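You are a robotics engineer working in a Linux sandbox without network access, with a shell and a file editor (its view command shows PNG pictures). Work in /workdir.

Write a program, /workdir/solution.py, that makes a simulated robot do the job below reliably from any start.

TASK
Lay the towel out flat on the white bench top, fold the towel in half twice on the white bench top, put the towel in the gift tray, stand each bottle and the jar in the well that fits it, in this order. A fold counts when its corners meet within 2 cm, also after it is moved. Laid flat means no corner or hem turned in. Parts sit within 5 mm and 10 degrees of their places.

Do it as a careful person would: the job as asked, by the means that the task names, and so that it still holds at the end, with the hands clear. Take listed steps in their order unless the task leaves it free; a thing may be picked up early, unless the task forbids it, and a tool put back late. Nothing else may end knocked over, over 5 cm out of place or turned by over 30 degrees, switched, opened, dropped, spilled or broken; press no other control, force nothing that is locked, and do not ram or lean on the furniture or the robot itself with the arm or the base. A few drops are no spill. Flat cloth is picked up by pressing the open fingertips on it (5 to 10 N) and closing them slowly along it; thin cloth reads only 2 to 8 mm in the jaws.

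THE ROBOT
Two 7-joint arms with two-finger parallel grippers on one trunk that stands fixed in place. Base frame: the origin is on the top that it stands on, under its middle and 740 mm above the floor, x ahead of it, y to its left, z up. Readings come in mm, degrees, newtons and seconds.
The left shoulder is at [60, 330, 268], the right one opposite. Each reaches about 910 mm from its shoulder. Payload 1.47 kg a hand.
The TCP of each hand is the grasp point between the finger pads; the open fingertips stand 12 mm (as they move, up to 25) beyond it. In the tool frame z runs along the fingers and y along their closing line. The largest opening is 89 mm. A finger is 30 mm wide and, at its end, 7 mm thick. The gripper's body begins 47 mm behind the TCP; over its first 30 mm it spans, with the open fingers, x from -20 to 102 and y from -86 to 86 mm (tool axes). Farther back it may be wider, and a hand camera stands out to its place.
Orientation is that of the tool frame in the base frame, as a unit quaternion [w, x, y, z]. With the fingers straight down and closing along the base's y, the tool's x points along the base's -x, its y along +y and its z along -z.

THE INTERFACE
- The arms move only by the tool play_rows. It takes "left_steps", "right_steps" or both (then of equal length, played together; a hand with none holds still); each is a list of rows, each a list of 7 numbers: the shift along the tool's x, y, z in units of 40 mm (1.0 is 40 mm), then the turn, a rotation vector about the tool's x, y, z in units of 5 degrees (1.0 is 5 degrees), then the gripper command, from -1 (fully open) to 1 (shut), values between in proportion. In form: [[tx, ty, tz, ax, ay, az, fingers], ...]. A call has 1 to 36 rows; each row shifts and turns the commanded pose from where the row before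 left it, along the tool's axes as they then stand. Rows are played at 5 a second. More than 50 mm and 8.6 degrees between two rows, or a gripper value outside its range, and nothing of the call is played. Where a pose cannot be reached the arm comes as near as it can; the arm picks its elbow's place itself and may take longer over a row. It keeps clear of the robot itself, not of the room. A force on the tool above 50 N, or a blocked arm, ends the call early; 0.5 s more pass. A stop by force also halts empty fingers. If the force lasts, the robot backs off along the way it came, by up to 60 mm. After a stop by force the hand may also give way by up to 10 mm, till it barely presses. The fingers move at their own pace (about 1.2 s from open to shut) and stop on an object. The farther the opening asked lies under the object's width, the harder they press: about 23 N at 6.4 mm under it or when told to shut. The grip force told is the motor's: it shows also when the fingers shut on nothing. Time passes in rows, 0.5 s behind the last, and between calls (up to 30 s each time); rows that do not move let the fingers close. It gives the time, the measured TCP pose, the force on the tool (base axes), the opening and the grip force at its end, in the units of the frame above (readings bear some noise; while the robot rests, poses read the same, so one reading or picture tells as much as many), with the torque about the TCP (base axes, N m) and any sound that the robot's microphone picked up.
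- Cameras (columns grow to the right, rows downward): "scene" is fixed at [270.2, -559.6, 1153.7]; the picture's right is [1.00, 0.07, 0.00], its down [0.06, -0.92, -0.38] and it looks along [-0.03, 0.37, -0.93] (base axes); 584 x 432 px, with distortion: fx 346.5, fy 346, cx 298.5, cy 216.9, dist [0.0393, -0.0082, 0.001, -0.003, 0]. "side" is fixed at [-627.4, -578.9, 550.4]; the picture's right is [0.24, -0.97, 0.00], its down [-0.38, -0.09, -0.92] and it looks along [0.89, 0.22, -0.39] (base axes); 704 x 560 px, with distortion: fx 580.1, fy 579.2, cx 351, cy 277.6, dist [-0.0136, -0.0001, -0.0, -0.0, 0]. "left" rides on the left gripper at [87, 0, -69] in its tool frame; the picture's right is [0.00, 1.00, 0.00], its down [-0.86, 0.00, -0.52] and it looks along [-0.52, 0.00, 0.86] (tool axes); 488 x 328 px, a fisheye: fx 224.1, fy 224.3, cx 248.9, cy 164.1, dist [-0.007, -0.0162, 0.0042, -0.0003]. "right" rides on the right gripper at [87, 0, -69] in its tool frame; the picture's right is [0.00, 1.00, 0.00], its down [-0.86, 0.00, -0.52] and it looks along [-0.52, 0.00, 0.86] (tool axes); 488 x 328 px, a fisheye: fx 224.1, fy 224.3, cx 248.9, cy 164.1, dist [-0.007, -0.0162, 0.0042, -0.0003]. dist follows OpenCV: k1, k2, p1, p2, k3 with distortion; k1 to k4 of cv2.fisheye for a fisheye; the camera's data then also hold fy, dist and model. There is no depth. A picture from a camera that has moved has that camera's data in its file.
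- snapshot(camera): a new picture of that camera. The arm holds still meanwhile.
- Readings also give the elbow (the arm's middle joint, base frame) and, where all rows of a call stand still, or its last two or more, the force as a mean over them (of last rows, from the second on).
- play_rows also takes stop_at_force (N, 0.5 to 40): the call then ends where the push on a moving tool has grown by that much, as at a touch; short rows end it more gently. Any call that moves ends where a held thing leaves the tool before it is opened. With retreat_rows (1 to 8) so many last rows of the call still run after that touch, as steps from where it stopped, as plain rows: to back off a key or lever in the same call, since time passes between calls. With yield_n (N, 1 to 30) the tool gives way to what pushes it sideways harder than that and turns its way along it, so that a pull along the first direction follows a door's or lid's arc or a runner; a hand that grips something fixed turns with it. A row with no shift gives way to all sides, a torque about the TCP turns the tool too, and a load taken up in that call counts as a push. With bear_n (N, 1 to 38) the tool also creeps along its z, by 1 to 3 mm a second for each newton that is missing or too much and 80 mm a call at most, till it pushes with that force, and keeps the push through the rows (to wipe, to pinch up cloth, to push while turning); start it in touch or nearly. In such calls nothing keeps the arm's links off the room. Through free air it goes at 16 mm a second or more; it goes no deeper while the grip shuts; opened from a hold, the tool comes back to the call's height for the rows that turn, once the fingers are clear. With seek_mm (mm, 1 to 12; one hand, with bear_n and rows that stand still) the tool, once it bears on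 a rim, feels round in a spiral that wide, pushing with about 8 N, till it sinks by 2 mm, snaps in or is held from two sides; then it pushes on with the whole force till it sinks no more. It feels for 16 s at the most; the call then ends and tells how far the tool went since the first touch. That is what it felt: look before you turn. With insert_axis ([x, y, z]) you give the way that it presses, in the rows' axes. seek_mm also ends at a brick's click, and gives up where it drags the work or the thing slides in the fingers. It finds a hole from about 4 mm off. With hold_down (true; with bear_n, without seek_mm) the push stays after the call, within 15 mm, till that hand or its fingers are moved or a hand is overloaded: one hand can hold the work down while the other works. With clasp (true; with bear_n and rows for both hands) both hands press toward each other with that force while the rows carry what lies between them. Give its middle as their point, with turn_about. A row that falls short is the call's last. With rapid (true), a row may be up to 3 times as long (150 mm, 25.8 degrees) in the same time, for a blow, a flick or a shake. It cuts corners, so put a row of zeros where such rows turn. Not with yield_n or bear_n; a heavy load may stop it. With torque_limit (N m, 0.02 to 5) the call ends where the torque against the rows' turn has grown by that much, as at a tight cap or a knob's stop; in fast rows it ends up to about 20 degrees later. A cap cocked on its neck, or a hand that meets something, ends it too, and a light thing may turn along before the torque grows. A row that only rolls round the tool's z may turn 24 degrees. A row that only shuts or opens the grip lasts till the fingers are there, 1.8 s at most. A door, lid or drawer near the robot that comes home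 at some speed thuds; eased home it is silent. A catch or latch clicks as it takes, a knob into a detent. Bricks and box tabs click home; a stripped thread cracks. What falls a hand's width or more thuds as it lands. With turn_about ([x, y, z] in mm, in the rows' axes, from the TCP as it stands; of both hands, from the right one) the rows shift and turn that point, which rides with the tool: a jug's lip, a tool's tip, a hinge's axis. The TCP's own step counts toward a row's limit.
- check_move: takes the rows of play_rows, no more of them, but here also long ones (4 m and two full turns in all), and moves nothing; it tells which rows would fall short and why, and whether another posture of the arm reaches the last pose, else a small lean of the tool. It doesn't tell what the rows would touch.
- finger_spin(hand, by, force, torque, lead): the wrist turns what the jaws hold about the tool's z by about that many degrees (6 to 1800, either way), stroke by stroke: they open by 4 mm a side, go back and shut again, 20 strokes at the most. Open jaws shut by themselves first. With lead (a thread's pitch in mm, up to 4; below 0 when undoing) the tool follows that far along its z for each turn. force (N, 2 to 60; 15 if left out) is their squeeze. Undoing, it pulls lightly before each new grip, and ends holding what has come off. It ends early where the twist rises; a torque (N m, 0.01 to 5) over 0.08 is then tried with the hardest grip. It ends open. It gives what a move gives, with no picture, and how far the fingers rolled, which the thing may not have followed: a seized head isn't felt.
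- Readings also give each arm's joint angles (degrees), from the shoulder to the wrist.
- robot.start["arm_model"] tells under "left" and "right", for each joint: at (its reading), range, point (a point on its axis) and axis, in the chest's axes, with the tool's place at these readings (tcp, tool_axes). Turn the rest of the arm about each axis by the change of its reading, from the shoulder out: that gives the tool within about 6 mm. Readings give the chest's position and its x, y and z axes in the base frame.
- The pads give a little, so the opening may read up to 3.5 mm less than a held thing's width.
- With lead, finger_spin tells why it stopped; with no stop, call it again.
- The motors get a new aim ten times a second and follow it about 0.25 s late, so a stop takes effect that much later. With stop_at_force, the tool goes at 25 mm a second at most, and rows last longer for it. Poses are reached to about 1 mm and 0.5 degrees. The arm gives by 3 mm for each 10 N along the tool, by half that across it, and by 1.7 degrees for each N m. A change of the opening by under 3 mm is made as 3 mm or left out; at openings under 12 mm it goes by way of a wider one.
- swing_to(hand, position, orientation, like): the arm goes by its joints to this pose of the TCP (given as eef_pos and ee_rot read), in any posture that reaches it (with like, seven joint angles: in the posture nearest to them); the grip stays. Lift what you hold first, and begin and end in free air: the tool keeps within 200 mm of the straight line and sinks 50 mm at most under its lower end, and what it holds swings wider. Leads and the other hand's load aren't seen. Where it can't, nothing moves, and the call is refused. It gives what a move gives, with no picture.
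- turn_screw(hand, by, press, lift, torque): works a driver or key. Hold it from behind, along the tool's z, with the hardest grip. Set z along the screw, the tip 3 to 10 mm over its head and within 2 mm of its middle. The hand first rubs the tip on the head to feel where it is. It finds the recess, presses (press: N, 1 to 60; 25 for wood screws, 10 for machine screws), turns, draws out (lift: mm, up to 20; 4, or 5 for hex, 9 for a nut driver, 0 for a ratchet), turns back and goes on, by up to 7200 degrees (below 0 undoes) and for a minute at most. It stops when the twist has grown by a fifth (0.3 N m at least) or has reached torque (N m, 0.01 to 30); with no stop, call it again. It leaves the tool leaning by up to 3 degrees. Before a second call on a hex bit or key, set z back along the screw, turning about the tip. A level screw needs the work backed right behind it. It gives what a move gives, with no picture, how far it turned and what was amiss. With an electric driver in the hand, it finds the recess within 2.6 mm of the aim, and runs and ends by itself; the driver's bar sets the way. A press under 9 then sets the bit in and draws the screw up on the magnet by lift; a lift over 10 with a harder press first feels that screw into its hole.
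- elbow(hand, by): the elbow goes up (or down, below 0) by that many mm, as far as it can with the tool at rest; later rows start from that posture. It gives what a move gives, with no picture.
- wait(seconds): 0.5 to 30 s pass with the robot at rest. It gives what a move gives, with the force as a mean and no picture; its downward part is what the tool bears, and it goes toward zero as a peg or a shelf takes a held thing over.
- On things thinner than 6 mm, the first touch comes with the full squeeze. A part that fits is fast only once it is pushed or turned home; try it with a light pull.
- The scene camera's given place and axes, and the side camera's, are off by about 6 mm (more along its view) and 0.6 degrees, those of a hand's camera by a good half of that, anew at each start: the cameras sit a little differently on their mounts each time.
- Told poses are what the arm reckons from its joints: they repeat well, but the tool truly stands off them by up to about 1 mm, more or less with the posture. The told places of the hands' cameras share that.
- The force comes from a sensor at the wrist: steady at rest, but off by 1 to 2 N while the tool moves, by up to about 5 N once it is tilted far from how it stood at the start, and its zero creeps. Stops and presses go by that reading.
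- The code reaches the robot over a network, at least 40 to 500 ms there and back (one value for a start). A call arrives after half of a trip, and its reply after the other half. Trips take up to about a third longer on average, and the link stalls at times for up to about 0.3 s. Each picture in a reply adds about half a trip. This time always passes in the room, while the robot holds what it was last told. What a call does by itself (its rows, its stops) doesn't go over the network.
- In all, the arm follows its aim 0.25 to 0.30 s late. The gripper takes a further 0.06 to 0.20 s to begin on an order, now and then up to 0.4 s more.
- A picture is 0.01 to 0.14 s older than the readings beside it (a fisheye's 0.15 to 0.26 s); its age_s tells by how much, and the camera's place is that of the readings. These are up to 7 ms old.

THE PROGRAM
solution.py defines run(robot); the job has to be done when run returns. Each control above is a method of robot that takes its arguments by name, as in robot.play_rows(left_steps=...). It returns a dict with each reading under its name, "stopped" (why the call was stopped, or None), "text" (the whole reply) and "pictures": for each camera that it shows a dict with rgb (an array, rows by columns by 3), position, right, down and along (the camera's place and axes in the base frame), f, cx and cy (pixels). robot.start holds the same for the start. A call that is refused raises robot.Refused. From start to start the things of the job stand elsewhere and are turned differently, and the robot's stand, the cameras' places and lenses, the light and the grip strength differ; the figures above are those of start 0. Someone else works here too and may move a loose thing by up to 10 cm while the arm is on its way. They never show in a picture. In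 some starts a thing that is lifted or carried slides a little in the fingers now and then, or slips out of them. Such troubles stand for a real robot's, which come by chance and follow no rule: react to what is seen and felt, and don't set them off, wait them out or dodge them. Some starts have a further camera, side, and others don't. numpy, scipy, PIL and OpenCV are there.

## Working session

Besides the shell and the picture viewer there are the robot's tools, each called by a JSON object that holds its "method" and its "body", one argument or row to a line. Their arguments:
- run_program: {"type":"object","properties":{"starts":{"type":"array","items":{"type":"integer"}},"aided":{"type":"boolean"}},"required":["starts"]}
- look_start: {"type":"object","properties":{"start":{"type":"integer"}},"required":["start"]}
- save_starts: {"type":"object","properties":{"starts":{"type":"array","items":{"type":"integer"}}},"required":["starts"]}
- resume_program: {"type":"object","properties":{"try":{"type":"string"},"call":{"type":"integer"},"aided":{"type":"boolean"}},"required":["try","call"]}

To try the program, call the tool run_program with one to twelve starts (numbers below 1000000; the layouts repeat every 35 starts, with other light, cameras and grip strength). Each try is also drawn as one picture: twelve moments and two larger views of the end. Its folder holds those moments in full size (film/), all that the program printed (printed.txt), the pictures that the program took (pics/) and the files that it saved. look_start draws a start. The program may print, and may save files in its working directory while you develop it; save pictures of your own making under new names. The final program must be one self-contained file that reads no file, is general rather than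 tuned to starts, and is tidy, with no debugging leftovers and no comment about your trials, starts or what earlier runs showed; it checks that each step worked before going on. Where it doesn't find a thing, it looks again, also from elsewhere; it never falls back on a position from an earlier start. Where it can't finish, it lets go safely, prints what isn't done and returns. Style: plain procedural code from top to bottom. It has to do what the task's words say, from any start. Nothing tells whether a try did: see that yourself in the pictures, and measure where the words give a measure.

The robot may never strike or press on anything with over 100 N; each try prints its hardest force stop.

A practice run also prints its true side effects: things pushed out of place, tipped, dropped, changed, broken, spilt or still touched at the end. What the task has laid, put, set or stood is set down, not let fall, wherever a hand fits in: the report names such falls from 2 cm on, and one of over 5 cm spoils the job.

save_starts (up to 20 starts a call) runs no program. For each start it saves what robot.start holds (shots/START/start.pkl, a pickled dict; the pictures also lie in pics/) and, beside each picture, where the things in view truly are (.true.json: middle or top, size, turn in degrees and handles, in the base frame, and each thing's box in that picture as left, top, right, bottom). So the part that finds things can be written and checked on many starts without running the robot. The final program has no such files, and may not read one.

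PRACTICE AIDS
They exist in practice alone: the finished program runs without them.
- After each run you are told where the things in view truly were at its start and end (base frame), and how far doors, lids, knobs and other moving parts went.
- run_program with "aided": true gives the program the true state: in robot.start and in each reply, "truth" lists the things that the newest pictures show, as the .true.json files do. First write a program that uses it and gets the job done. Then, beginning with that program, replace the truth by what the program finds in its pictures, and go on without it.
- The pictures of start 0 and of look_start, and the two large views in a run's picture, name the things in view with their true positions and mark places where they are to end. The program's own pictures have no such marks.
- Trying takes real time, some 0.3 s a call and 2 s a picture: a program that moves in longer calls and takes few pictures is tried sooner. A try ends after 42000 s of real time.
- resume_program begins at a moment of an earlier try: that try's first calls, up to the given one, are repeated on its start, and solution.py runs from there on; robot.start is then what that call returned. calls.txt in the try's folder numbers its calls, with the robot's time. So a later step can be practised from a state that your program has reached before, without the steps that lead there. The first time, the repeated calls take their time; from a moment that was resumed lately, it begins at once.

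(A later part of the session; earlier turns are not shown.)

```bash
cd /workdir && cat src/p5_flatten.py src/p6_fold.py
```

```text
# ---------------------------------------------------------------- laying the towel flat

TOUCH_Z = 28.0      # height of the TCP when the shut fingertips rest on one layer of cloth
TIP_INSET = 16.0    # how far inside a corner the middle of the jaws is set
PINCH_GAP = 46.0


def bench_margin(points, nearer=0):
    """How far points are inside the free part of the bench: left of the tray, away from the columns and the mast."""
    along, across = to_frame(known["bench"], points)
    posts = [(SHOULDER["left"][:2], 200), (SHOULDER["right"][:2], 200), (np.zeros(2), 150)]
    return min((BENCH_SIZE[0] / 2 - abs(along)).min(), (BENCH_SIZE[1] / 2 - abs(across)).min(),
               (to_frame(known["tray"], points)[1] - TRAY_SIDE).min(),
               *(np.linalg.norm(points - post, axis=-1).min() - room + nearer for post, room in posts))


def outline_of(frame, width, depth):
    """The corners of a cloth in a frame: far left, far right, near left, near right."""
    return to_base(frame, np.array([1, 1, -1, -1]) * depth / 2, np.array([1, -1, 1, -1]) * width / 2)


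def place_for(width, depth):
    """A frame for a cloth of this size, with room round it and each half within one hand's reach."""
    if (width, depth) not in known["places"]:
        best = (-np.inf, None)
        for x, y, angle in itertools.product(range(340, 501, 20), range(-100, 301, 20), range(-45, 46, 15)):
            frame = np.array([x, y, angle], float)
            corners = outline_of(frame, width, depth)
            margin = bench_margin(corners) - 20
            for hand, own in (("left", corners[0::2]), ("right", corners[1::2])):
                radii = np.linalg.norm(own - SHOULDER[hand][:2], axis=1)
                margin = min(margin, 690 - radii.max())
            margin = min(margin, BACK_WALL - 65 - to_frame(known["bench"], corners)[0].max())
            score = min(margin, 40) - 0.3 * abs(angle - known["bench"][2]) - 0.05 * np.hypot(x - 410, y)
            best = max(best, (score, frame), key=lambda entry: entry[0])
        known["places"][width, depth] = best[1]
    return known["places"][width, depth]


def pinch(grips, gap=PINCH_GAP, force=7):
    """Press the open fingertips on the cloth at these poses and close them slowly. True if each hand has cloth."""
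    travel({hand: raised(hand, p, 130) for hand, p in grips.items()}, {hand: gap for hand in grips}, 130)
    go({hand: [at_height(p, 60)] for hand, p in grips.items()})
    move({hand: [p] for hand, p in grips.items()}, step=14)
    openings = np.concatenate([np.full(4, gap), np.linspace(gap, 0, 10), np.zeros(2)])
    for _ in range(3):
        stopped = play({hand: np.tile(pose_of(hand), (len(openings), 1)) for hand in grips},
                       {hand: openings for hand in grips}, bear_n=force)
        if not let_slip(stopped):
            break
        openings = np.concatenate([np.linspace(max(gap_of(hand) for hand in grips), 0, 8), np.zeros(2)])
    go({hand: [at_height(pose_of(hand), pose_of(hand)[2] + 25)] for hand in grips})
    missed = [p[:2] for hand, p in grips.items() if not holding([hand])]
    known["missed"] = known["missed"] + missed if missed else []
    return not missed


def holding(hands):
    return all(gap_of(hand) > 1.2 for hand in hands)


def let_go(hands, gap=PINCH_GAP):
    """Open the fingers where they are and lift them clear."""
    set_fingers({hand: gap for hand in hands}, 4)
    go({hand: [at_height(pose_of(hand), pose_of(hand)[2] + 30), raised(hand, pose_of(hand), 150)] for hand in hands})


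def put_down(hands):
    """Lower whatever cloth the hands still have onto the bench and let it go."""
    if any(holding([hand]) for hand in hands):
        go({hand: [at_height(pose_of(hand), min(pose_of(hand)[2], 100))] for hand in hands})
        move({hand: [at_height(pose_of(hand), TOUCH_Z + 8)] for hand in hands}, step=12, stop_at_force=5)
    let_go(hands)


def tip_grips(hand, corner):
    """The two poses that take a corner with one finger before its tip, or farther in after repeated misses there."""
    misses = sum(np.linalg.norm(corner["tip"] - point) < 70 for point in known["missed"])
    point = corner["tip"] + np.clip(misses, 1, 3) * TIP_INSET * direction(corner["inward"])
    return [pose(point, TOUCH_Z + 5, unwound(hand, point, corner["inward"] + turn)) for turn in (90, -90)]


def grip_margin(hand, grip):
    over_tray = to_frame(known["tray"], grip)[1] - TRAY_SIDE - 30
    return min(way_margin({hand: [grip]}), over_tray)


def slant(depth, lead):
    """(distance left to go, height) along the way down that draws a hanging cloth of this depth out on the bench.

    The way is longer by lead and flat where the cloth first touches down, which keeps its lower end from turning under.
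    """
    low, left = TOUCH_Z + 5, min(lead, 0.45 * lead)
    return [(depth + 10 + lead, depth + 40), (depth + 10 + left, depth + 14), (depth - 40 + left, depth - 16),
            (0.65 * (depth + min(lead, 0)), low + 0.62 * depth), (25, low + 12), (0, low)]


def drawing_way(hand, turn):
    """The worth of the best way down for a hand that draws the hanging towel out, its yaw turned so from the cloth."""
    if (hand, turn) not in known["places"]:
        plans, usual = [], place_for(540, 200)
        for slew, shift, end in itertools.product((0, -20, 20, -40), (0, -40, -80), (310, 270, 230, 190)):
            frame = np.array([*to_base(usual, shift, SIDE[hand] * (270 - end)), usual[2] + slew])
            for lead in (110, 55, 0, -60) if bench_margin(outline_of(frame, 540, 120)) > 0 else ():
                yaw = unwound(hand, to_base(frame, 0, -SIDE[hand] * 270), frame[2] + 90 * SIDE[hand] + turn)
                way = [pose(to_base(frame, 0, SIDE[hand] * (back - 270)), z, yaw)
                       for back, z in slant(TOWEL_DIAGONAL + 10, lead)]
                margin = min(way_margin({hand: way}), bench_margin(way[0][:2]) - 30)
                plans.append((10 * min(margin, 5) + lead / 2 - abs(end - 270) / 2 + shift / 4 - abs(slew), way))
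                if margin > 5:
                    break
        known["places"][hand, turn] = max(plans, key=lambda plan: plan[0])
    return known["places"][hand, turn]


def plan_one_hand(corner):
    """The best way for one hand to hang the towel from this corner and draw it out across the bench."""
    plans = []
    for hand in HANDS:
        for grip, turn in zip(tip_grips(hand, corner), (90, -90)):
            worth, down = drawing_way(hand, turn)
            way = [at_height(grip, 200), *down]
            margin = min(grip_margin(hand, grip), way_margin({hand: way}), bench_margin(down[0][:2]) - 30)
            plans.append((10 * min(margin, 5) + worth - abs(down[0][3] - grip[3]) / 10, margin, hand, grip, way))
    return max(plans, key=lambda plan: plan[0])[1:]


def spread_with_one_hand(hand, grip, way):
    """Hang the towel from one point and draw it out. Returns where it lies then, if it was held to the end."""
    if not pinch({hand: grip}):
        return let_go([hand])
    go({hand: way[:2]})
    shake = [at_height(way[1], way[1][2] - drop) for drop in (45, 90, 45, 0, 45, 90, 45, 0, 0, 0, 0)]
    go({hand: shake}, step=49)
    go({hand: way[2:]}, step=35)
    kept = holding([hand])
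    let_go([hand])
    if kept:
        drawn = way[-1][:2] - way[1][:2]
        return {"centre": way[-1][:2] - 230 * unit(drawn), "axis": heading(drawn), "held": [way[-1][:2]], "span": 0}


def side_by_side(frame, along, span, z, yaws):
    """Poses of both hands, span apart across a frame."""
    return {hand: pose(to_base(frame, along, SIDE[hand] * span / 2), z, frame[2] + yaws[hand]) for hand in HANDS}


def joined(steps):
    return {hand: [step[hand] for step in steps] for hand in steps[0]}


def laying_way(frame, span, depth, trail, yaws, lead):
    """Both hands come down at a slant, so that the hanging cloth is drawn out toward the side trail of them."""
    return joined([side_by_side(frame, trail * (back + 11 - depth / 2), span, z, yaws)
                   for back, z in slant(depth, lead)])


def plan_laying(start, span, size, trail, yaws):
    """The frame and the way that lay a cloth of this size (width, depth), which hangs across the frame start."""
    best, usual = (-np.inf,), place_for(*size)
    for side, slew, shift, aside in itertools.product((trail, -trail), (0, -15), range(-100, 81, 20), (0, -40, 40)):
        frame = np.array([*to_base(usual, shift, aside), usual[2] + slew])
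        corners = outline_of(frame, *size)
        place = 10 * min(bench_margin(corners, 45) - 15, 0) + min(bench_margin(corners), 25) / 2 \
            - np.hypot(shift, aside) / 4 + 2 * slew + 150 * (side == trail)
        for lead in 90, 60, 45, 30, 15, 0, -30, -60, -120:
            worth = place + np.interp(lead, (-120, 15, 60, 90), (-400, 0, 70, 85))
            if worth > best[0]:
                way = laying_way(frame, span, size[1], side, yaws, lead)
                best = max(best, (worth + 40 * min(way_margin(way), 0), frame, way), key=lambda plan: plan[0])
    _, frame, way = best
    top = (way["left"][0] + way["right"][0]) / 2
    steps = np.linspace(start, [*top[:2], frame[2]], 5)[1:]
    return frame, joined([side_by_side(step, 0, span, top[2], yaws) for step in steps]), way


def aloft():
    """The frame across which two hands hold the towel up to pull it taut."""
    frame = place_for(TOWEL_LONG, TOWEL_SHORT)
    return np.array([*to_base(frame, -100, 0), frame[2]])


def plan_two_hands(a, b):
    """The best way for two hands to take these corners and hold them up side by side, or None."""
    frame, plans = place_for(TOWEL_LONG, TOWEL_SHORT), []
    for corners in ({"left": a, "right": b}, {"left": b, "right": a}):
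        line = heading(corners["left"]["tip"] - corners["right"]["tip"])
        if abs(wrap(line - 90)) > 105:
            continue
        turn = wrap(frame[2] + 90 - line)
        leans = {hand: wrap(corners[hand]["inward"] - line - 90 - 90 * SIDE[hand]) for hand in HANDS}
        for pair in itertools.product(*(tip_grips(hand, corners[hand]) for hand in HANDS)):
            grips = dict(zip(HANDS, pair))
            span = np.linalg.norm(pair[0][:2] - pair[1][:2])
            middle = (pair[0][:2] + pair[1][:2]) / 2
            yaws = {hand: grips[hand][3] + turn - frame[2] + np.clip(leans[hand], -45, 45) - leans[hand]
                    for hand in HANDS}
            steps = []
            for part in (0.25, 0.5, 0.75, 1):
                here = np.array([*(middle + part * (aloft()[:2] - middle)), line - 90 + part * turn])
                steps.append(side_by_side(here, 0, span - 10, 30 + 460 * min(1, 0.15 + part), yaws))
                for hand in HANDS:
                    steps[-1][hand][3] = grips[hand][3] + part * (frame[2] + yaws[hand] - grips[hand][3])
            lift, taut = joined(steps), side_by_side(aloft(), 0, 420, 490, yaws)
            laid = max(way_margin(laying_way(frame, 410, TOWEL_SHORT, trail, yaws, 0)) for trail in (1, -1))
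            margin = min(way_margin({hand: [grips[hand], *lift[hand], taut[hand]] for hand in HANDS}), laid + 60,
                         *(grip_margin(hand, grips[hand]) for hand in HANDS))
            trail = 1 if leans["left"] > leans["right"] else -1
            plans.append((min(margin, 25) + min(laid, 25) - abs(turn) / 20, margin, grips, lift, yaws, trail))
    best = max(plans, key=lambda plan: plan[0], default=None)
    return best[2:] if best and best[1] > 0 and best_route(best[2], 130)[0] > 10 else None


def pull_taut(frame, z, yaws):
    """Move the hands apart until the cloth between them is taut. Returns how far apart they are then."""
    def tension():
        return (force_on("right") - force_on("left"))[:2] @ direction(frame[2] + 90) / 2

    known["reading"] = known["robot"].wait(seconds=0.5)
    slack = tension()
    for _ in range(4):
        stopped = move(joined([side_by_side(frame, 0, 505, z, yaws)]), step=10, stop_at_force=2.0)
        known["reading"] = known["robot"].wait(seconds=0.5)
        if not stopped or not holding(HANDS) or tension() - slack > 0.7:
            break
    span = np.linalg.norm(pose_of("left")[:2] - pose_of("right")[:2])
    return span - 4 - 4 * max(tension() - slack, 0)


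def spread_with_two_hands(grips, lift, yaws, trail):
    """Hang the towel taut between two points and lay it down. Returns where it lies, if it was held to the end."""
    if not pinch(grips):
        return put_down(HANDS)
    go(lift)
    span = pull_taut(aloft(), lift["left"][-1][2], yaws) if holding(HANDS) else 0
    if not holding(HANDS):
        return put_down(HANDS)
    size = ((TOWEL_SHORT, TOWEL_LONG), (TOWEL_LONG, TOWEL_SHORT), (TOWEL_DIAGONAL, 225))[np.digitize(span, (320, 440))]
    frame, over, way = plan_laying(aloft(), span, size, trail, yaws)
    if min(way_margin(over), way_margin(way)) < -5:
        return put_down(HANDS)
    go({hand: over[hand] + way[hand][:1] * 5 for hand in HANDS}, step=30)
    go(way, step=30)
    kept = holding(HANDS)
    let_go(HANDS)
    if kept:
        return {"centre": frame[:2], "axis": frame[2] + (90 if span > 320 else 0),
                "held": [way[hand][-1][:2] for hand in HANDS], "span": span}


def edge_between(a, b):
    """'long' or 'short' if two corners look like the ends of that edge of the towel, else None."""
    gap = b["tip"] - a["tip"]
    length = np.linalg.norm(gap)
    aims = [max((way @ unit(gap) * sign, run) for run, way in corner["edges"]) for corner, sign in ((a, 1), (b, -1))]
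    aligned = [cosine > 0.96 for cosine, _ in aims]
    seen = sum(run for cosine, run in aims if cosine > 0.96)
    if all(aligned) or seen > 0.55 * length:
        if TOWEL_SHORT + 35 < length < TOWEL_LONG + 25:
            return "long"
        if abs(length - TOWEL_SHORT) < 35:
            return "short"
    return None


def ranked_pairs(corners, last):
    """Pairs of corners, the most promising first."""
    pairs = []
    for a, b in itertools.combinations(corners, 2):
        edge = edge_between(a, b)
        length = np.linalg.norm(a["tip"] - b["tip"])
        worth = {"long": 3.0, "short": 1.2, None: 0.2 if length > TOWEL_LONG + 25 else 0.5 + length / 600}[edge]
        if last and last["span"] and (a["held"] and b["held"] or edge == "short" and last["span"] < 320):
            worth *= 0.05
        elif last and last["span"] > TOWEL_LONG and not a["held"] and not b["held"]:
            worth *= 0.2
        pairs.append((worth * a["trust"] * b["trust"], a, b))
    return sorted(pairs, key=lambda pair: -pair[0])


def off_the_rim(point):
    """How far a point, in the bay or outside the tray, is from the tray's rim and its block of wells."""
    along, across = to_frame(known["tray"], point)
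    inside = min(BAY_END - BAY_ALONG - abs(along - BAY_ALONG), RIM_INSIDE - abs(across))
    return max(inside, abs(along) - TRAY_SHAPE[0] / 2, abs(across) - TRAY_SIDE)


def lies_flat(towel):
    """Whether the towel lies flat on the bench, clear of the tray and with nothing turned in."""
    tips = np.array([corner["tip"] for corner in corners_of(towel) if abs(corner["angle"] - 90) < 25], np.float32)
    if len(tips) != 4 or not towel["whole"] or min(map(off_the_rim, towel["outline"][::3])) <= 0:
        return False
    sides = np.linalg.norm(np.roll(tips, -1, 0) - tips, axis=1)
    wanted = np.roll([TOWEL_LONG, TOWEL_SHORT] * 2, int(sides[0] < sides[1]))
    astray = max(abs(cv2.pointPolygonTest(tips, tuple(point), True)) for point in towel["outline"][::5])
    return abs(sides / wanted - 1).max() < 0.05 and astray < 12 and towel["area"] > 0.95 * TOWEL_LONG * TOWEL_SHORT


def fetch(towel, attempt):
    """Lift a towel whose corners cannot be taken, as in the tray, by any part and heap it on the free bench."""
    outline, goal = towel["outline"], place_for(TOWEL_LONG, TOWEL_SHORT)
    inside = towel["centre"] + np.concatenate([part * (outline[::40] - towel["centre"]) for part in (0.3, 0.6, 0.85)])
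    options = []
    for hand, point in itertools.product(HANDS, inside):
        grip = pose(point, TOUCH_Z + 15, bearing(hand, point) + wrap(37 * attempt) / 3)
        heap = to_base(goal, -40, 100 * SIDE[hand])
        way = [at_height(grip, 420), pose(heap, 420, grip[3]), pose(heap, 90, grip[3])]
        margin = min(way_margin({hand: [grip, *way]}), off_the_rim(point) - 40)
        options.append((min(margin, 20) - np.linalg.norm(point - towel["centre"]) / 20, margin, hand, grip, way))
    _, margin, hand, grip, way = max(options, key=lambda option: option[0])
    if margin < -15:
        raise Trouble("no part of the towel is within reach")
    if pinch({hand: grip}, 56):
        go({hand: way}, step=35)
    let_go([hand])


def spread_once(towel, last, attempt):
    """Take the best two corners, or else the best one, and spread the towel from them."""
    corners = corners_of(towel)
    for corner in corners:
        corner["held"] = bool(last) and any(np.linalg.norm(corner["tip"] - p) < 50 for p in last["held"])
        corner["trust"] = max(corner["likeness"], 0.35 * (corner["held"] and corner["angle"] < 135))
    for worth, a, b in ranked_pairs(corners, last)[:6]:
        plan = plan_two_hands(a, b) if worth > 0.06 else None
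        if plan:
            return spread_with_two_hands(*plan)
    for corner in corners:
        corner["worth"] = corner["likeness"] * (0.3 if corner["held"] else 1) + (150 - corner["angle"]) / 600
    middle = {"tip": towel["centre"], "inward": 37.0 * attempt, "worth": 0}
    for corner in sorted(corners + [middle], key=lambda c: -c["worth"]):
        margin, hand, grip, way = plan_one_hand(corner)
        if margin > 0 and best_route({hand: grip}, 130)[0] > 10:
            return spread_with_one_hand(hand, grip, way)
    return fetch(towel, attempt)


def lay_flat():
    """Spread the towel until it lies flat where both hands can fold it. Returns the plan for that fold."""
    last = None
    for attempt in range(14):
        towel = look_at_towel(last["centre"], last["axis"]) if last else look_at_towel()
        if lies_flat(towel) and plan_first_fold(towel["outline"]):
            outline = measure_towel(towel)
            plan = None if outline is None else plan_first_fold(outline)
            if plan:
                return plan
            last = None
        else:
            last = spread_once(towel, last, attempt)
    raise Trouble("the towel would not lie flat")
# ---------------------------------------------------------------- the first fold
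# The towel is lifted by its long middle line and laid down as a strip, open side toward the robot. The strip's right
# end comes to lean against the tray's rim, where it can be taken by its faces for the second fold.

CREASE_INSET = 20.0     # how far inside the cloth's edge a hand takes the crease
TILT = 35.0
SKEW = 8.0              # the turn of the jaws at the pinch, which keeps the far right corner from arching
OVERHANG = 19.0         # how far beyond the rim's inner face the strip's end is held when it is let go


def measure_towel(towel):
    """A towel's outline, corrected by a view from the opposite side, which cancels the camera's offset on its mount."""
    yaws = [pose_of(towel["hand"])[3] + 180 + turn for turn in (0, 20, -20)]
    pic = look_down(towel["centre"], towel["picture"]["position"][2], yaws, [towel["hand"]])[1]
    other = towel_in(pic, towel["centre"])
    if other is None or np.linalg.norm(other["centre"] - towel["centre"]) > 25:
        return None
    return towel["outline"] + ((other["centre"] - towel["centre"]) / 2 if other["whole"] else 0)


def middle_line(outline):
    """The frame and the length of the line that joins the middles of the towel's short edges."""
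    axis, ends = long_axis(outline), []
    for end in (1, -1):
        corners = [outline[(outline @ (end * direction(axis) + direction(axis + side))).argmax()] for side in (90, -90)]
        ends.append(outline[np.linalg.norm(outline - np.mean(corners, axis=0), axis=1).argmin()])
    return np.array([*np.mean(ends, axis=0), heading(ends[0] - ends[1]) - 90]), np.linalg.norm(ends[0] - ends[1])


def on_crease(frame, along, z, hold, tilt=0.0):
    """Poses of both hands on a line across a frame: wrists splayed apart, fingers tilted toward the far side."""
    poses = side_by_side(frame, along - 25 * np.sin(np.radians(tilt)), hold["span"], z, hold["yaws"])
    for hand in HANDS:
        sense = np.sin(np.radians(hold["yaws"][hand]))
        poses[hand][4:] = -hold["splay"] * SIDE[hand] * sense, -tilt * sense
        poses[hand][:2] += SIDE[hand] * 25 * np.sin(np.radians(hold["splay"])) * direction(frame[2] + 90)
    return poses


def drawn_back(p, distance, upward=0.0):
    """A pose moved back along its fingers, and along its closing line toward the upper finger."""
    axes = tool_axes(p[3:])
    return np.array([*(p[:3] - distance * axes[:, 2] + upward * np.sign(axes[2, 1]) * axes[:, 1]), *p[3:]])


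def crease_holds(frame, span):
    """The ways in which two hands can take the ends of the line across a frame's middle."""
    for flip, splay, *cameras in itertools.product((0, 180), (0, 8, 16, -8, -16), (90, -90), (-90, 90)):
        turned = np.array([*frame[:2], wrap(frame[2] + flip)])
        if abs(turned[2]) < 115:
            yaws = {hand: unwound(hand, to_base(turned, 0, SIDE[hand] * span / 2), turned[2] + yaw) - turned[2]
                    for hand, yaw in zip(HANDS, cameras)}
            yield {"frame": turned, "span": span, "splay": splay, "yaws": yaws}


def folding_way(hold, target):
    """Lift the crease until both halves hang, carry it to the target, lay the halves down together and draw back.

    The hems first sweep the bench almost level, which turns them all the same way. The hands' tilt takes up the
    length by which the upper half would otherwise overhang the lower. The right hand stays higher by the rim.
    """
    half = TOWEL_SHORT / 2
    steps = ((half + 50, half + 54, 10), (half + 50, half + 34, 24), (half - 30, half - 14, 24), (25, 48, 24),
             (0, TOUCH_Z + 7, 24))
    down = []
    for back, z, higher in steps:
        down.append(on_crease(target, half / 2 - back - 20, z, hold, -TILT))
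        down[-1]["right"][2] += higher
    clear = {hand: drawn_back(p, 50, 10) for hand, p in down[-1].items()}
    return joined([on_crease(hold["frame"], 0, half + 65, hold), *down, clear, on_crease(target, half / 2, 160, hold)])


def plan_first_fold(outline):
    """The hold and the way that fold a flat towel onto the rim, or None if the hands cannot do it from there."""
    frame, length = middle_line(outline)
    tray, plans = known["tray"], []
    for hold in crease_holds(frame, length - 2 * CREASE_INSET):
        taking = way_margin(joined([on_crease(hold["frame"], 0, TOUCH_Z, hold)]))
        for along in range(-60, 61, 15) if taking > 0 else ():
            target = np.array([*to_base(tray, along, RIM_INSIDE - OVERHANG + length / 2), tray[2]])
            way = folding_way(hold, target)
            margin = min(taking, way_margin(way))
            plans.append((min(margin, 20) - abs(hold["splay"]) / 3 - abs(along + 30) / 15, margin, hold, way))
    best = max(plans, key=lambda plan: plan[0], default=None)
    return best[2:] if best and best[1] > 0 else None


def open_over_lower_finger(hands, gap):
    """Open tilted hands so that the lower finger stays where it is."""
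    wider = {hand: np.array([0.3, 0.6, 1, 1, 1]) * (gap - gap_of(hand)) for hand in hands}
    play({hand: np.array([drawn_back(pose_of(hand), 0, more / 2) for more in wider[hand]]) for hand in hands},
         {hand: gap_of(hand) + wider[hand] for hand in hands})


def look_from_right(point, height, z):
    """The towel's outline at the height z, seen by the right hand from above a point, as (along, across) the tray."""
    pic = look_down(point, height, [known["tray"][2]], ["right"])[1]
    if to_frame(known["tray"], point)[1] < 150:
        follow_tray(pic)
    towel = towel_in(pic, point, 450, z)
    return np.empty((0, 2)) if towel is None else np.column_stack(to_frame(known["tray"], towel["outline"]))


def strip_is_even(outline):
    """Whether an outline, in the tray's frame, is that of a towel whose long edges lie on each other."""
    if not len(outline) or abs(np.ptp(outline[:, 1]) - TOWEL_LONG) > 35:
        return False
    stations = outline[:, 1].max() - np.arange(20, 300, 20)
    widths = [np.ptp(outline[abs(outline[:, 1] - station) < 3, 0]) for station in stations]
    return TOWEL_SHORT / 2 - 12 < min(widths) and max(widths) < TOWEL_SHORT / 2 + 11


def fold_first(hold, way):
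    """Fold the flat towel into a strip. Returns how far along the tray it lies, or None if it came out wrong."""
    grips = on_crease(hold["frame"], 0, TOUCH_Z + 6, hold)
    if not pinch({hand: grip + [0, 0, 0, SKEW, 0, 0] for hand, grip in grips.items()}, 50):
        return put_down(HANDS)
    go({hand: way[hand][:2] + way[hand][2:3] * 4 for hand in HANDS}, step=28)
    go({hand: way[hand][3:6] for hand in HANDS}, step=48)
    open_over_lower_finger(HANDS, 24)
    go({hand: way[hand][6:] for hand in HANDS}, step=25)
    middle = (way["left"][-1][:2] + way["right"][-1][:2]) / 2 - TOWEL_SHORT / 4 * direction(known["tray"][2])
    outline = look_from_right(middle, 400, 6.0)
    return outline[:, 0].mean() if strip_is_even(outline) else None
```

```bash
cd /workdir && cat src/p7_packet.py src/p9_run.py
```

```text
# ---------------------------------------------------------------- the second fold

LEAD = (-2.0, 8.0)      # how far the upper half is laid beyond the lower, as the bend and the tray's rim draw it back
END_HELD = (67.0, -17.0)    # where the fingertips hold the strip's end, from its open corner
GATHER_GAP = 80.0
TIPS_BEYOND = 15.5      # how far the fingertips stand beyond the TCP at that opening


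def in_tray(along, across, turn):
    return np.array([*to_base(known["tray"], along, across), known["tray"][2] + turn])


def jaws_at(along, across, z, tilt=0.0):
    """The right hand's pose with its shut fingertips at a point in the tray's frame, tilted to point to the right."""
    tray, lean = known["tray"], np.radians(tilt)
    return pose(to_base(tray, along, across + 25 * np.sin(lean)), z + 25 * np.cos(lean), tray[2], 0, -tilt)


def press_and_slide(frames, z):
    """Rest the open right fingertips lightly on the cloth, at the height z, and slide it through these frames."""
    way = [pose(frame, z + TIPS_BEYOND, frame[2]) for frame in frames]
    way = [p + [0, 0, 0, unwound("right", way[-1], way[-1][3]) - way[-1][3], 0, 0] for p in way]
    travel({"right": at_height(way[0], 130)}, {"right": GATHER_GAP}, 130)
    go({"right": [at_height(way[0], way[0][2] + 25)]})
    go({"right": way[:1] + way + way[-1:] * 2 + [at_height(way[-1], way[-1][2] + 20)]}, step=8)
    go({"right": [at_height(way[-1], 150)]})


def end_on_rim(along):
    """Slide the strip until its end stands up against the rim. Returns how far along the tray it lies, or None."""
    for _ in range(5):
        outline = look_from_right(to_base(known["tray"], along + 30, RIM_INSIDE - 10), 320, TRAY_HEIGHT + 10)
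        sides = outline[abs(outline[:, 1] - RIM_INSIDE - 40) < 10, 0]
        if not len(sides) or np.ptp(sides) < 100:
            return None
        along = (sides.min() + sides.max()) / 2 + 1.5
        overhang = RIM_INSIDE - np.median(outline[(abs(outline[:, 0] - along) < 20) & (outline[:, 1] < 200), 1])
        if overhang < 13:
            return along if overhang > -12 else None
        press_and_slide([in_tray(along, 300 + shift, 90) for shift in (0, overhang - 11)], 9)
    return None


def take_end(along):
    """Close the fingers on the strip's upright end, just above the rim. True if both layers are held."""
    grip = jaws_at(along, TRAY_SIDE + 1, TRAY_HEIGHT + 3)
    travel({"right": at_height(grip, 130)}, {"right": 64}, 130)
    go({"right": [grip]}, step=20)
    play({"right": np.tile(grip, (16, 1))}, {"right": np.concatenate([np.linspace(64, 0, 11), np.zeros(5)])})
    if gap_of("right") > 3.8:
        return True
    let_go(["right"])
    return False


def landing_way(along, across, tilt):
    """The way down that lays the strip's held end at a point in the tray's frame, and the way out from under it."""
    down = [jaws_at(along, across - back, z, tilt + more) for back, z, more in
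            ((190, 205, 30), (100, 125, 20), (45, 70, 10), (15, 38, 0), (0, 24, 0))]
    out = [drawn_back(down[-1], 20, -2), drawn_back(down[-1], 45, -2)]
    return down, out + [jaws_at(along, across, 130)]


def plan_landing(along, far_end):
    """How near to the tray the strip's far end has to be drawn for the hand to reach it, and the hand's tilt there."""
    options = [(across, tilt) for across in np.arange(far_end, 345, -15) for tilt in (40, 30, 20)]
    return max(options, key=lambda option: 20 * min(way_margin({"right": sum(landing_way(along, *option), [])}), 12)
               + option[0] + 6 * option[1])


def fold_second(along):
    """Turn the strip's right end over onto its left end. Returns the packet's rough middle, or None if that failed."""
    for _ in range(3):
        along = end_on_rim(along)
        if along is None:
            return None
        if take_end(along):
            break
    else:
        return None
    far_end, tilt = plan_landing(along, RIM_INSIDE + TOWEL_LONG - 30)
    lift = [jaws_at(along, RIM_INSIDE + 15, 70), jaws_at(along, min(RIM_INSIDE + 50, far_end - 300), 125)]
    go({"right": lift + [jaws_at(along, far_end - back, 205) for back in (315, 264, 230, 230)]}, step=25)
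    towel = towel_in(picture("right"), to_base(known["tray"], along, far_end - 60), 200, 6.0)
    if towel is None or not holding(["right"]):
        return put_down(["right"])
    outline = np.column_stack(to_frame(known["tray"], towel["outline"]))
    outline = outline[outline[:, 1] > outline[:, 1].max() - 40]
    tip = outline[(outline @ [-1, 1]).argmax()] + END_HELD + LEAD
    down, out = landing_way(*tip, tilt)
    go({"right": down[:2]}, step=25)
    go({"right": down[2:]}, step=15)
    open_over_lower_finger(["right"], 20)
    go({"right": out[:2]}, step=12)
    go({"right": out[2:]}, step=30)
    return to_base(known["tray"], tip[0], tip[1] - TOWEL_LONG / 4)


# ---------------------------------------------------------------- putting the towel in the tray
# The layers of a packet shift if it hangs. So it is drawn low over the rim by its closed corner, with all its free
# edges trailing, and is then turned in the bay. A packet's frame points to its hems; its open side is on the left.

GATHER_INSET = 44.0     # how far from both creases the packet is gathered
BULGE = 2.0             # how far the creases' bulge moves the middle of a packet's outline from the cloth's own middle
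PACKET_TOP = 22.0       # the height to which the fingertips press the packet in the tray


def look_at_packet(point, toward, z, slack=13):
    """The frame of the twice folded towel near a point, or None if its outline is not a packet's, within a slack.

    The frame points to the end that lies in the direction toward.
    """
    for _ in range(3):
        pic = look_down(point, 330, [toward + turn for turn in (90, -90)], ["right"])[1]
        towel = towel_in(pic, point, 330, z)
        if towel is None or towel["whole"] and np.linalg.norm(towel["centre"] - point) < 40:
            break
        point = towel["centre"]
    if towel is None:
        return None
    if to_frame(known["tray"], point)[1] < TRAY_SIDE:
        follow_tray(pic)
    middle, sides, _ = cv2.minAreaRect(towel["outline"].astype(np.float32))
    centre = (middle + towel["centre"]) / 2
    misfit = abs(np.sort(sides) - [TOWEL_SHORT / 2 + 5, TOWEL_LONG / 2]).max()
    neat = misfit < slack and towel["area"] > 0.7 * np.prod(sides)
    return np.array([*centre, toward + wrap(2 * (long_axis(towel["outline"]) - toward)) / 2]) if neat else None


def gather(grip):
    """Press the open fingertips on several layers of cloth and close them slowly. True if all layers are held."""
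    travel({"right": at_height(grip, 130)}, {"right": GATHER_GAP}, 130)
    go({"right": [at_height(grip, 60)]})
    move({"right": [grip]}, step=10)
    openings = np.concatenate([np.full(4, GATHER_GAP), np.linspace(GATHER_GAP, 0, 14), np.zeros(2)])
    play({"right": np.tile(pose_of("right"), (len(openings), 1))}, {"right": openings}, bear_n=7)
    return gap_of("right") > 11


def smooth_out():
    """Spread the fingers again, pressing lightly, which flattens what they gathered, and lift them."""
    wide = GATHER_GAP - 4
    openings = np.concatenate([np.zeros(3), np.linspace(gap_of("right"), wide, 12), np.full(2, wide)])
    play({"right": np.tile(pose_of("right"), (len(openings), 1))}, {"right": openings}, bear_n=5)
    go({"right": [at_height(pose_of("right"), 150)]}, step=20)


def draw_into_tray(packet):
    """Draw the packet over the rim until it lies aslant in the bay. True if it was held to the end."""
    point = to_base(packet, GATHER_INSET - TOWEL_LONG / 4, GATHER_INSET - TOWEL_SHORT / 4 - 2)
    if not gather(pose(point, 36, unwound("right", point, packet[2] - 135))):
        smooth_out()
        return False
    held, goal = pose_of("right"), to_base(known["tray"], -48, -30)
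    run, turn = np.linalg.norm(goal - held[:2]), unwound("right", goal, heading(goal - held[:2]) + 20) - held[3]
    steps = (run - 27, 35, 0.15), (run - 67, 50, 0.4), (92, 50, 0.85), (17, 30, 1), (0, 10, 1)
    go({"right": [pose(goal + left * unit(held[:2] - goal), held[2] + lift, held[3] + part * turn)
                  for left, lift, part in steps]}, step=15)
    kept = gap_of("right") > 8
    smooth_out()
    return kept


def centre_in_bay(allowances):
    """Slide the packet toward the bay's middle, once for each allowance that it exceeds. Returns its frame, or None."""
    for allowed in (*allowances, np.inf):
        packet = look_at_packet(in_tray(BAY_ALONG, 0, 0)[:2], known["tray"][2], PACKET_TOP, 18)
        goal = in_tray(BAY_ALONG - BULGE, -BULGE, 0)
        if packet is None or max(np.linalg.norm(packet[:2] - goal[:2]), abs(packet[2] - goal[2]) / 2.5) < allowed:
            return packet
        press_and_slide([packet, goal], PACKET_TOP)


def turn_in_tray():
    """Turn the packet until its hems face the wells and slide it to the bay's middle. Returns its frame, or None."""
    packet = look_at_packet(in_tray(BAY_ALONG, 35, 0)[:2], known["tray"][2] + 55, PACKET_TOP + 8, 30)
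    if packet is None:
        return None
    press_and_slide([packet - [0, 0, 90], in_tray(BAY_ALONG - BULGE, -BULGE, -93)], PACKET_TOP)
    return centre_in_bay((1.5, 1.5, 2, 2.5, 3))


def towel_still_in_place():
    return centre_in_bay((4, 2, 3)) is not None


def stagger_in(pic, packet, z):
    """How far apart a packet's corners are: those that stand out in its outline and the top one, found by its hems."""
    towel, top = towel_in(pic, to_base(packet, TOWEL_LONG / 4, TOWEL_SHORT / 4), 110, z), []
    if towel is None:
        return np.inf
    outline, light = np.column_stack(to_frame(packet, towel["outline"])), np.log(balanced(pic).sum(-1) + 0.1)
    tips, depths = [outline[(outline @ direction(angle)).argmax()] for angle in (45, 20, 70)], np.arange(0, 45, 0.5)
    for k, inward in enumerate(-np.eye(2)):
        hem = outline[(abs(tips[0][1 - k] - outline[:, 1 - k] - 35) < 17) & (abs(tips[0][k] - outline[:, k]) < 25)]
        if len(hem) < 10:
            return np.inf
        lines = hem[:, None] + depths[:, None] * inward
        profile = sample(pic, light, to_base(packet, lines[..., 0], lines[..., 1]), z).mean(0)
        step = gaussian_filter1d(np.gradient(profile) - median_filter(np.gradient(profile), 25), 2)
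        top.append(hem[:, k].mean() - depths[(step > 0.01) & (step == maximum_filter1d(step, 9))].max(initial=0))
    return pdist([top, *tips]).max()


def corners_meet(packet, z):
    """Whether a packet's layers end together at its open corner, seen from close above it."""
    corner = to_base(packet, TOWEL_LONG / 4, TOWEL_SHORT / 4)
    return stagger_in(look_down(corner, 210, [packet[2] + turn for turn in (135, -45)], ["right"])[1], packet, z) < 17


def pack_towel():
    """Lay the towel flat, fold it twice and put it in the tray. True if every step came out right."""
    along = fold_first(*lay_flat())
    point = None if along is None else fold_second(along)
    for _ in range(3):
        packet = None if point is None else look_at_packet(point, known["tray"][2] + 90, 15.0)
        if packet is None or not corners_meet(packet, 22.0):
            return False
        if draw_into_tray(packet):
            packet = turn_in_tray()
            return packet is not None and corners_meet(packet, 27.0)
    return False
# ---------------------------------------------------------------- the job

def clear_hands():
    """Set down whatever the hands still hold, and park them. Returns what went wrong, or None."""
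    try:
        for hand in HANDS:
            if gap_of(hand) > known["gap"][hand] + 1.2:
                move({hand: [at_height(pose_of(hand), TOUCH_Z + 8)]}, step=10, stop_at_force=4)
                set_fingers({hand: min(gap_of(hand) + 30, WIDEST)}, 4)
        make_room(30)
        move({hand: [raised(hand, pose_of(hand), SAFE_Z)] for hand in HANDS}, step=25)
        travel({})
    except (Trouble, known["robot"].Refused) as trouble:
        return str(trouble)
    return None


def see_through(step, tries):
    """Repeat a step until it has worked, clearing the hands after any trouble. Returns what went wrong, or None."""
    for _ in range(tries):
        try:
            if step():
                return None
            problem = "it did not come out right"
        except (Trouble, ValueError, known["robot"].Refused) as trouble:
            problem = str(trouble)
            clear_hands()
    return problem


def run(robot):
    known.clear()
    known.update(robot=robot, reading=robot.start, gap=dict.fromkeys(HANDS, WIDEST), places={}, mount={}, missed=[],
                 containers={})
    steps = [("finding the tray", survey, 2), ("folding the towel into the tray", pack_towel, 6),
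             ("standing the bottles and the jar in their wells", stand_containers, 3),
             ("keeping the towel folded and in its place", towel_still_in_place, 2)]
    for k, (_, step, tries) in enumerate(steps):
        problem = see_through(step, tries)
        if problem:
            print(f"Not done: {'; '.join(later[0] for later in steps[k:])} ({problem}).")
            break
    problem = clear_hands()
    if problem:
        print(f"The hands could not be parked ({problem}).")
```

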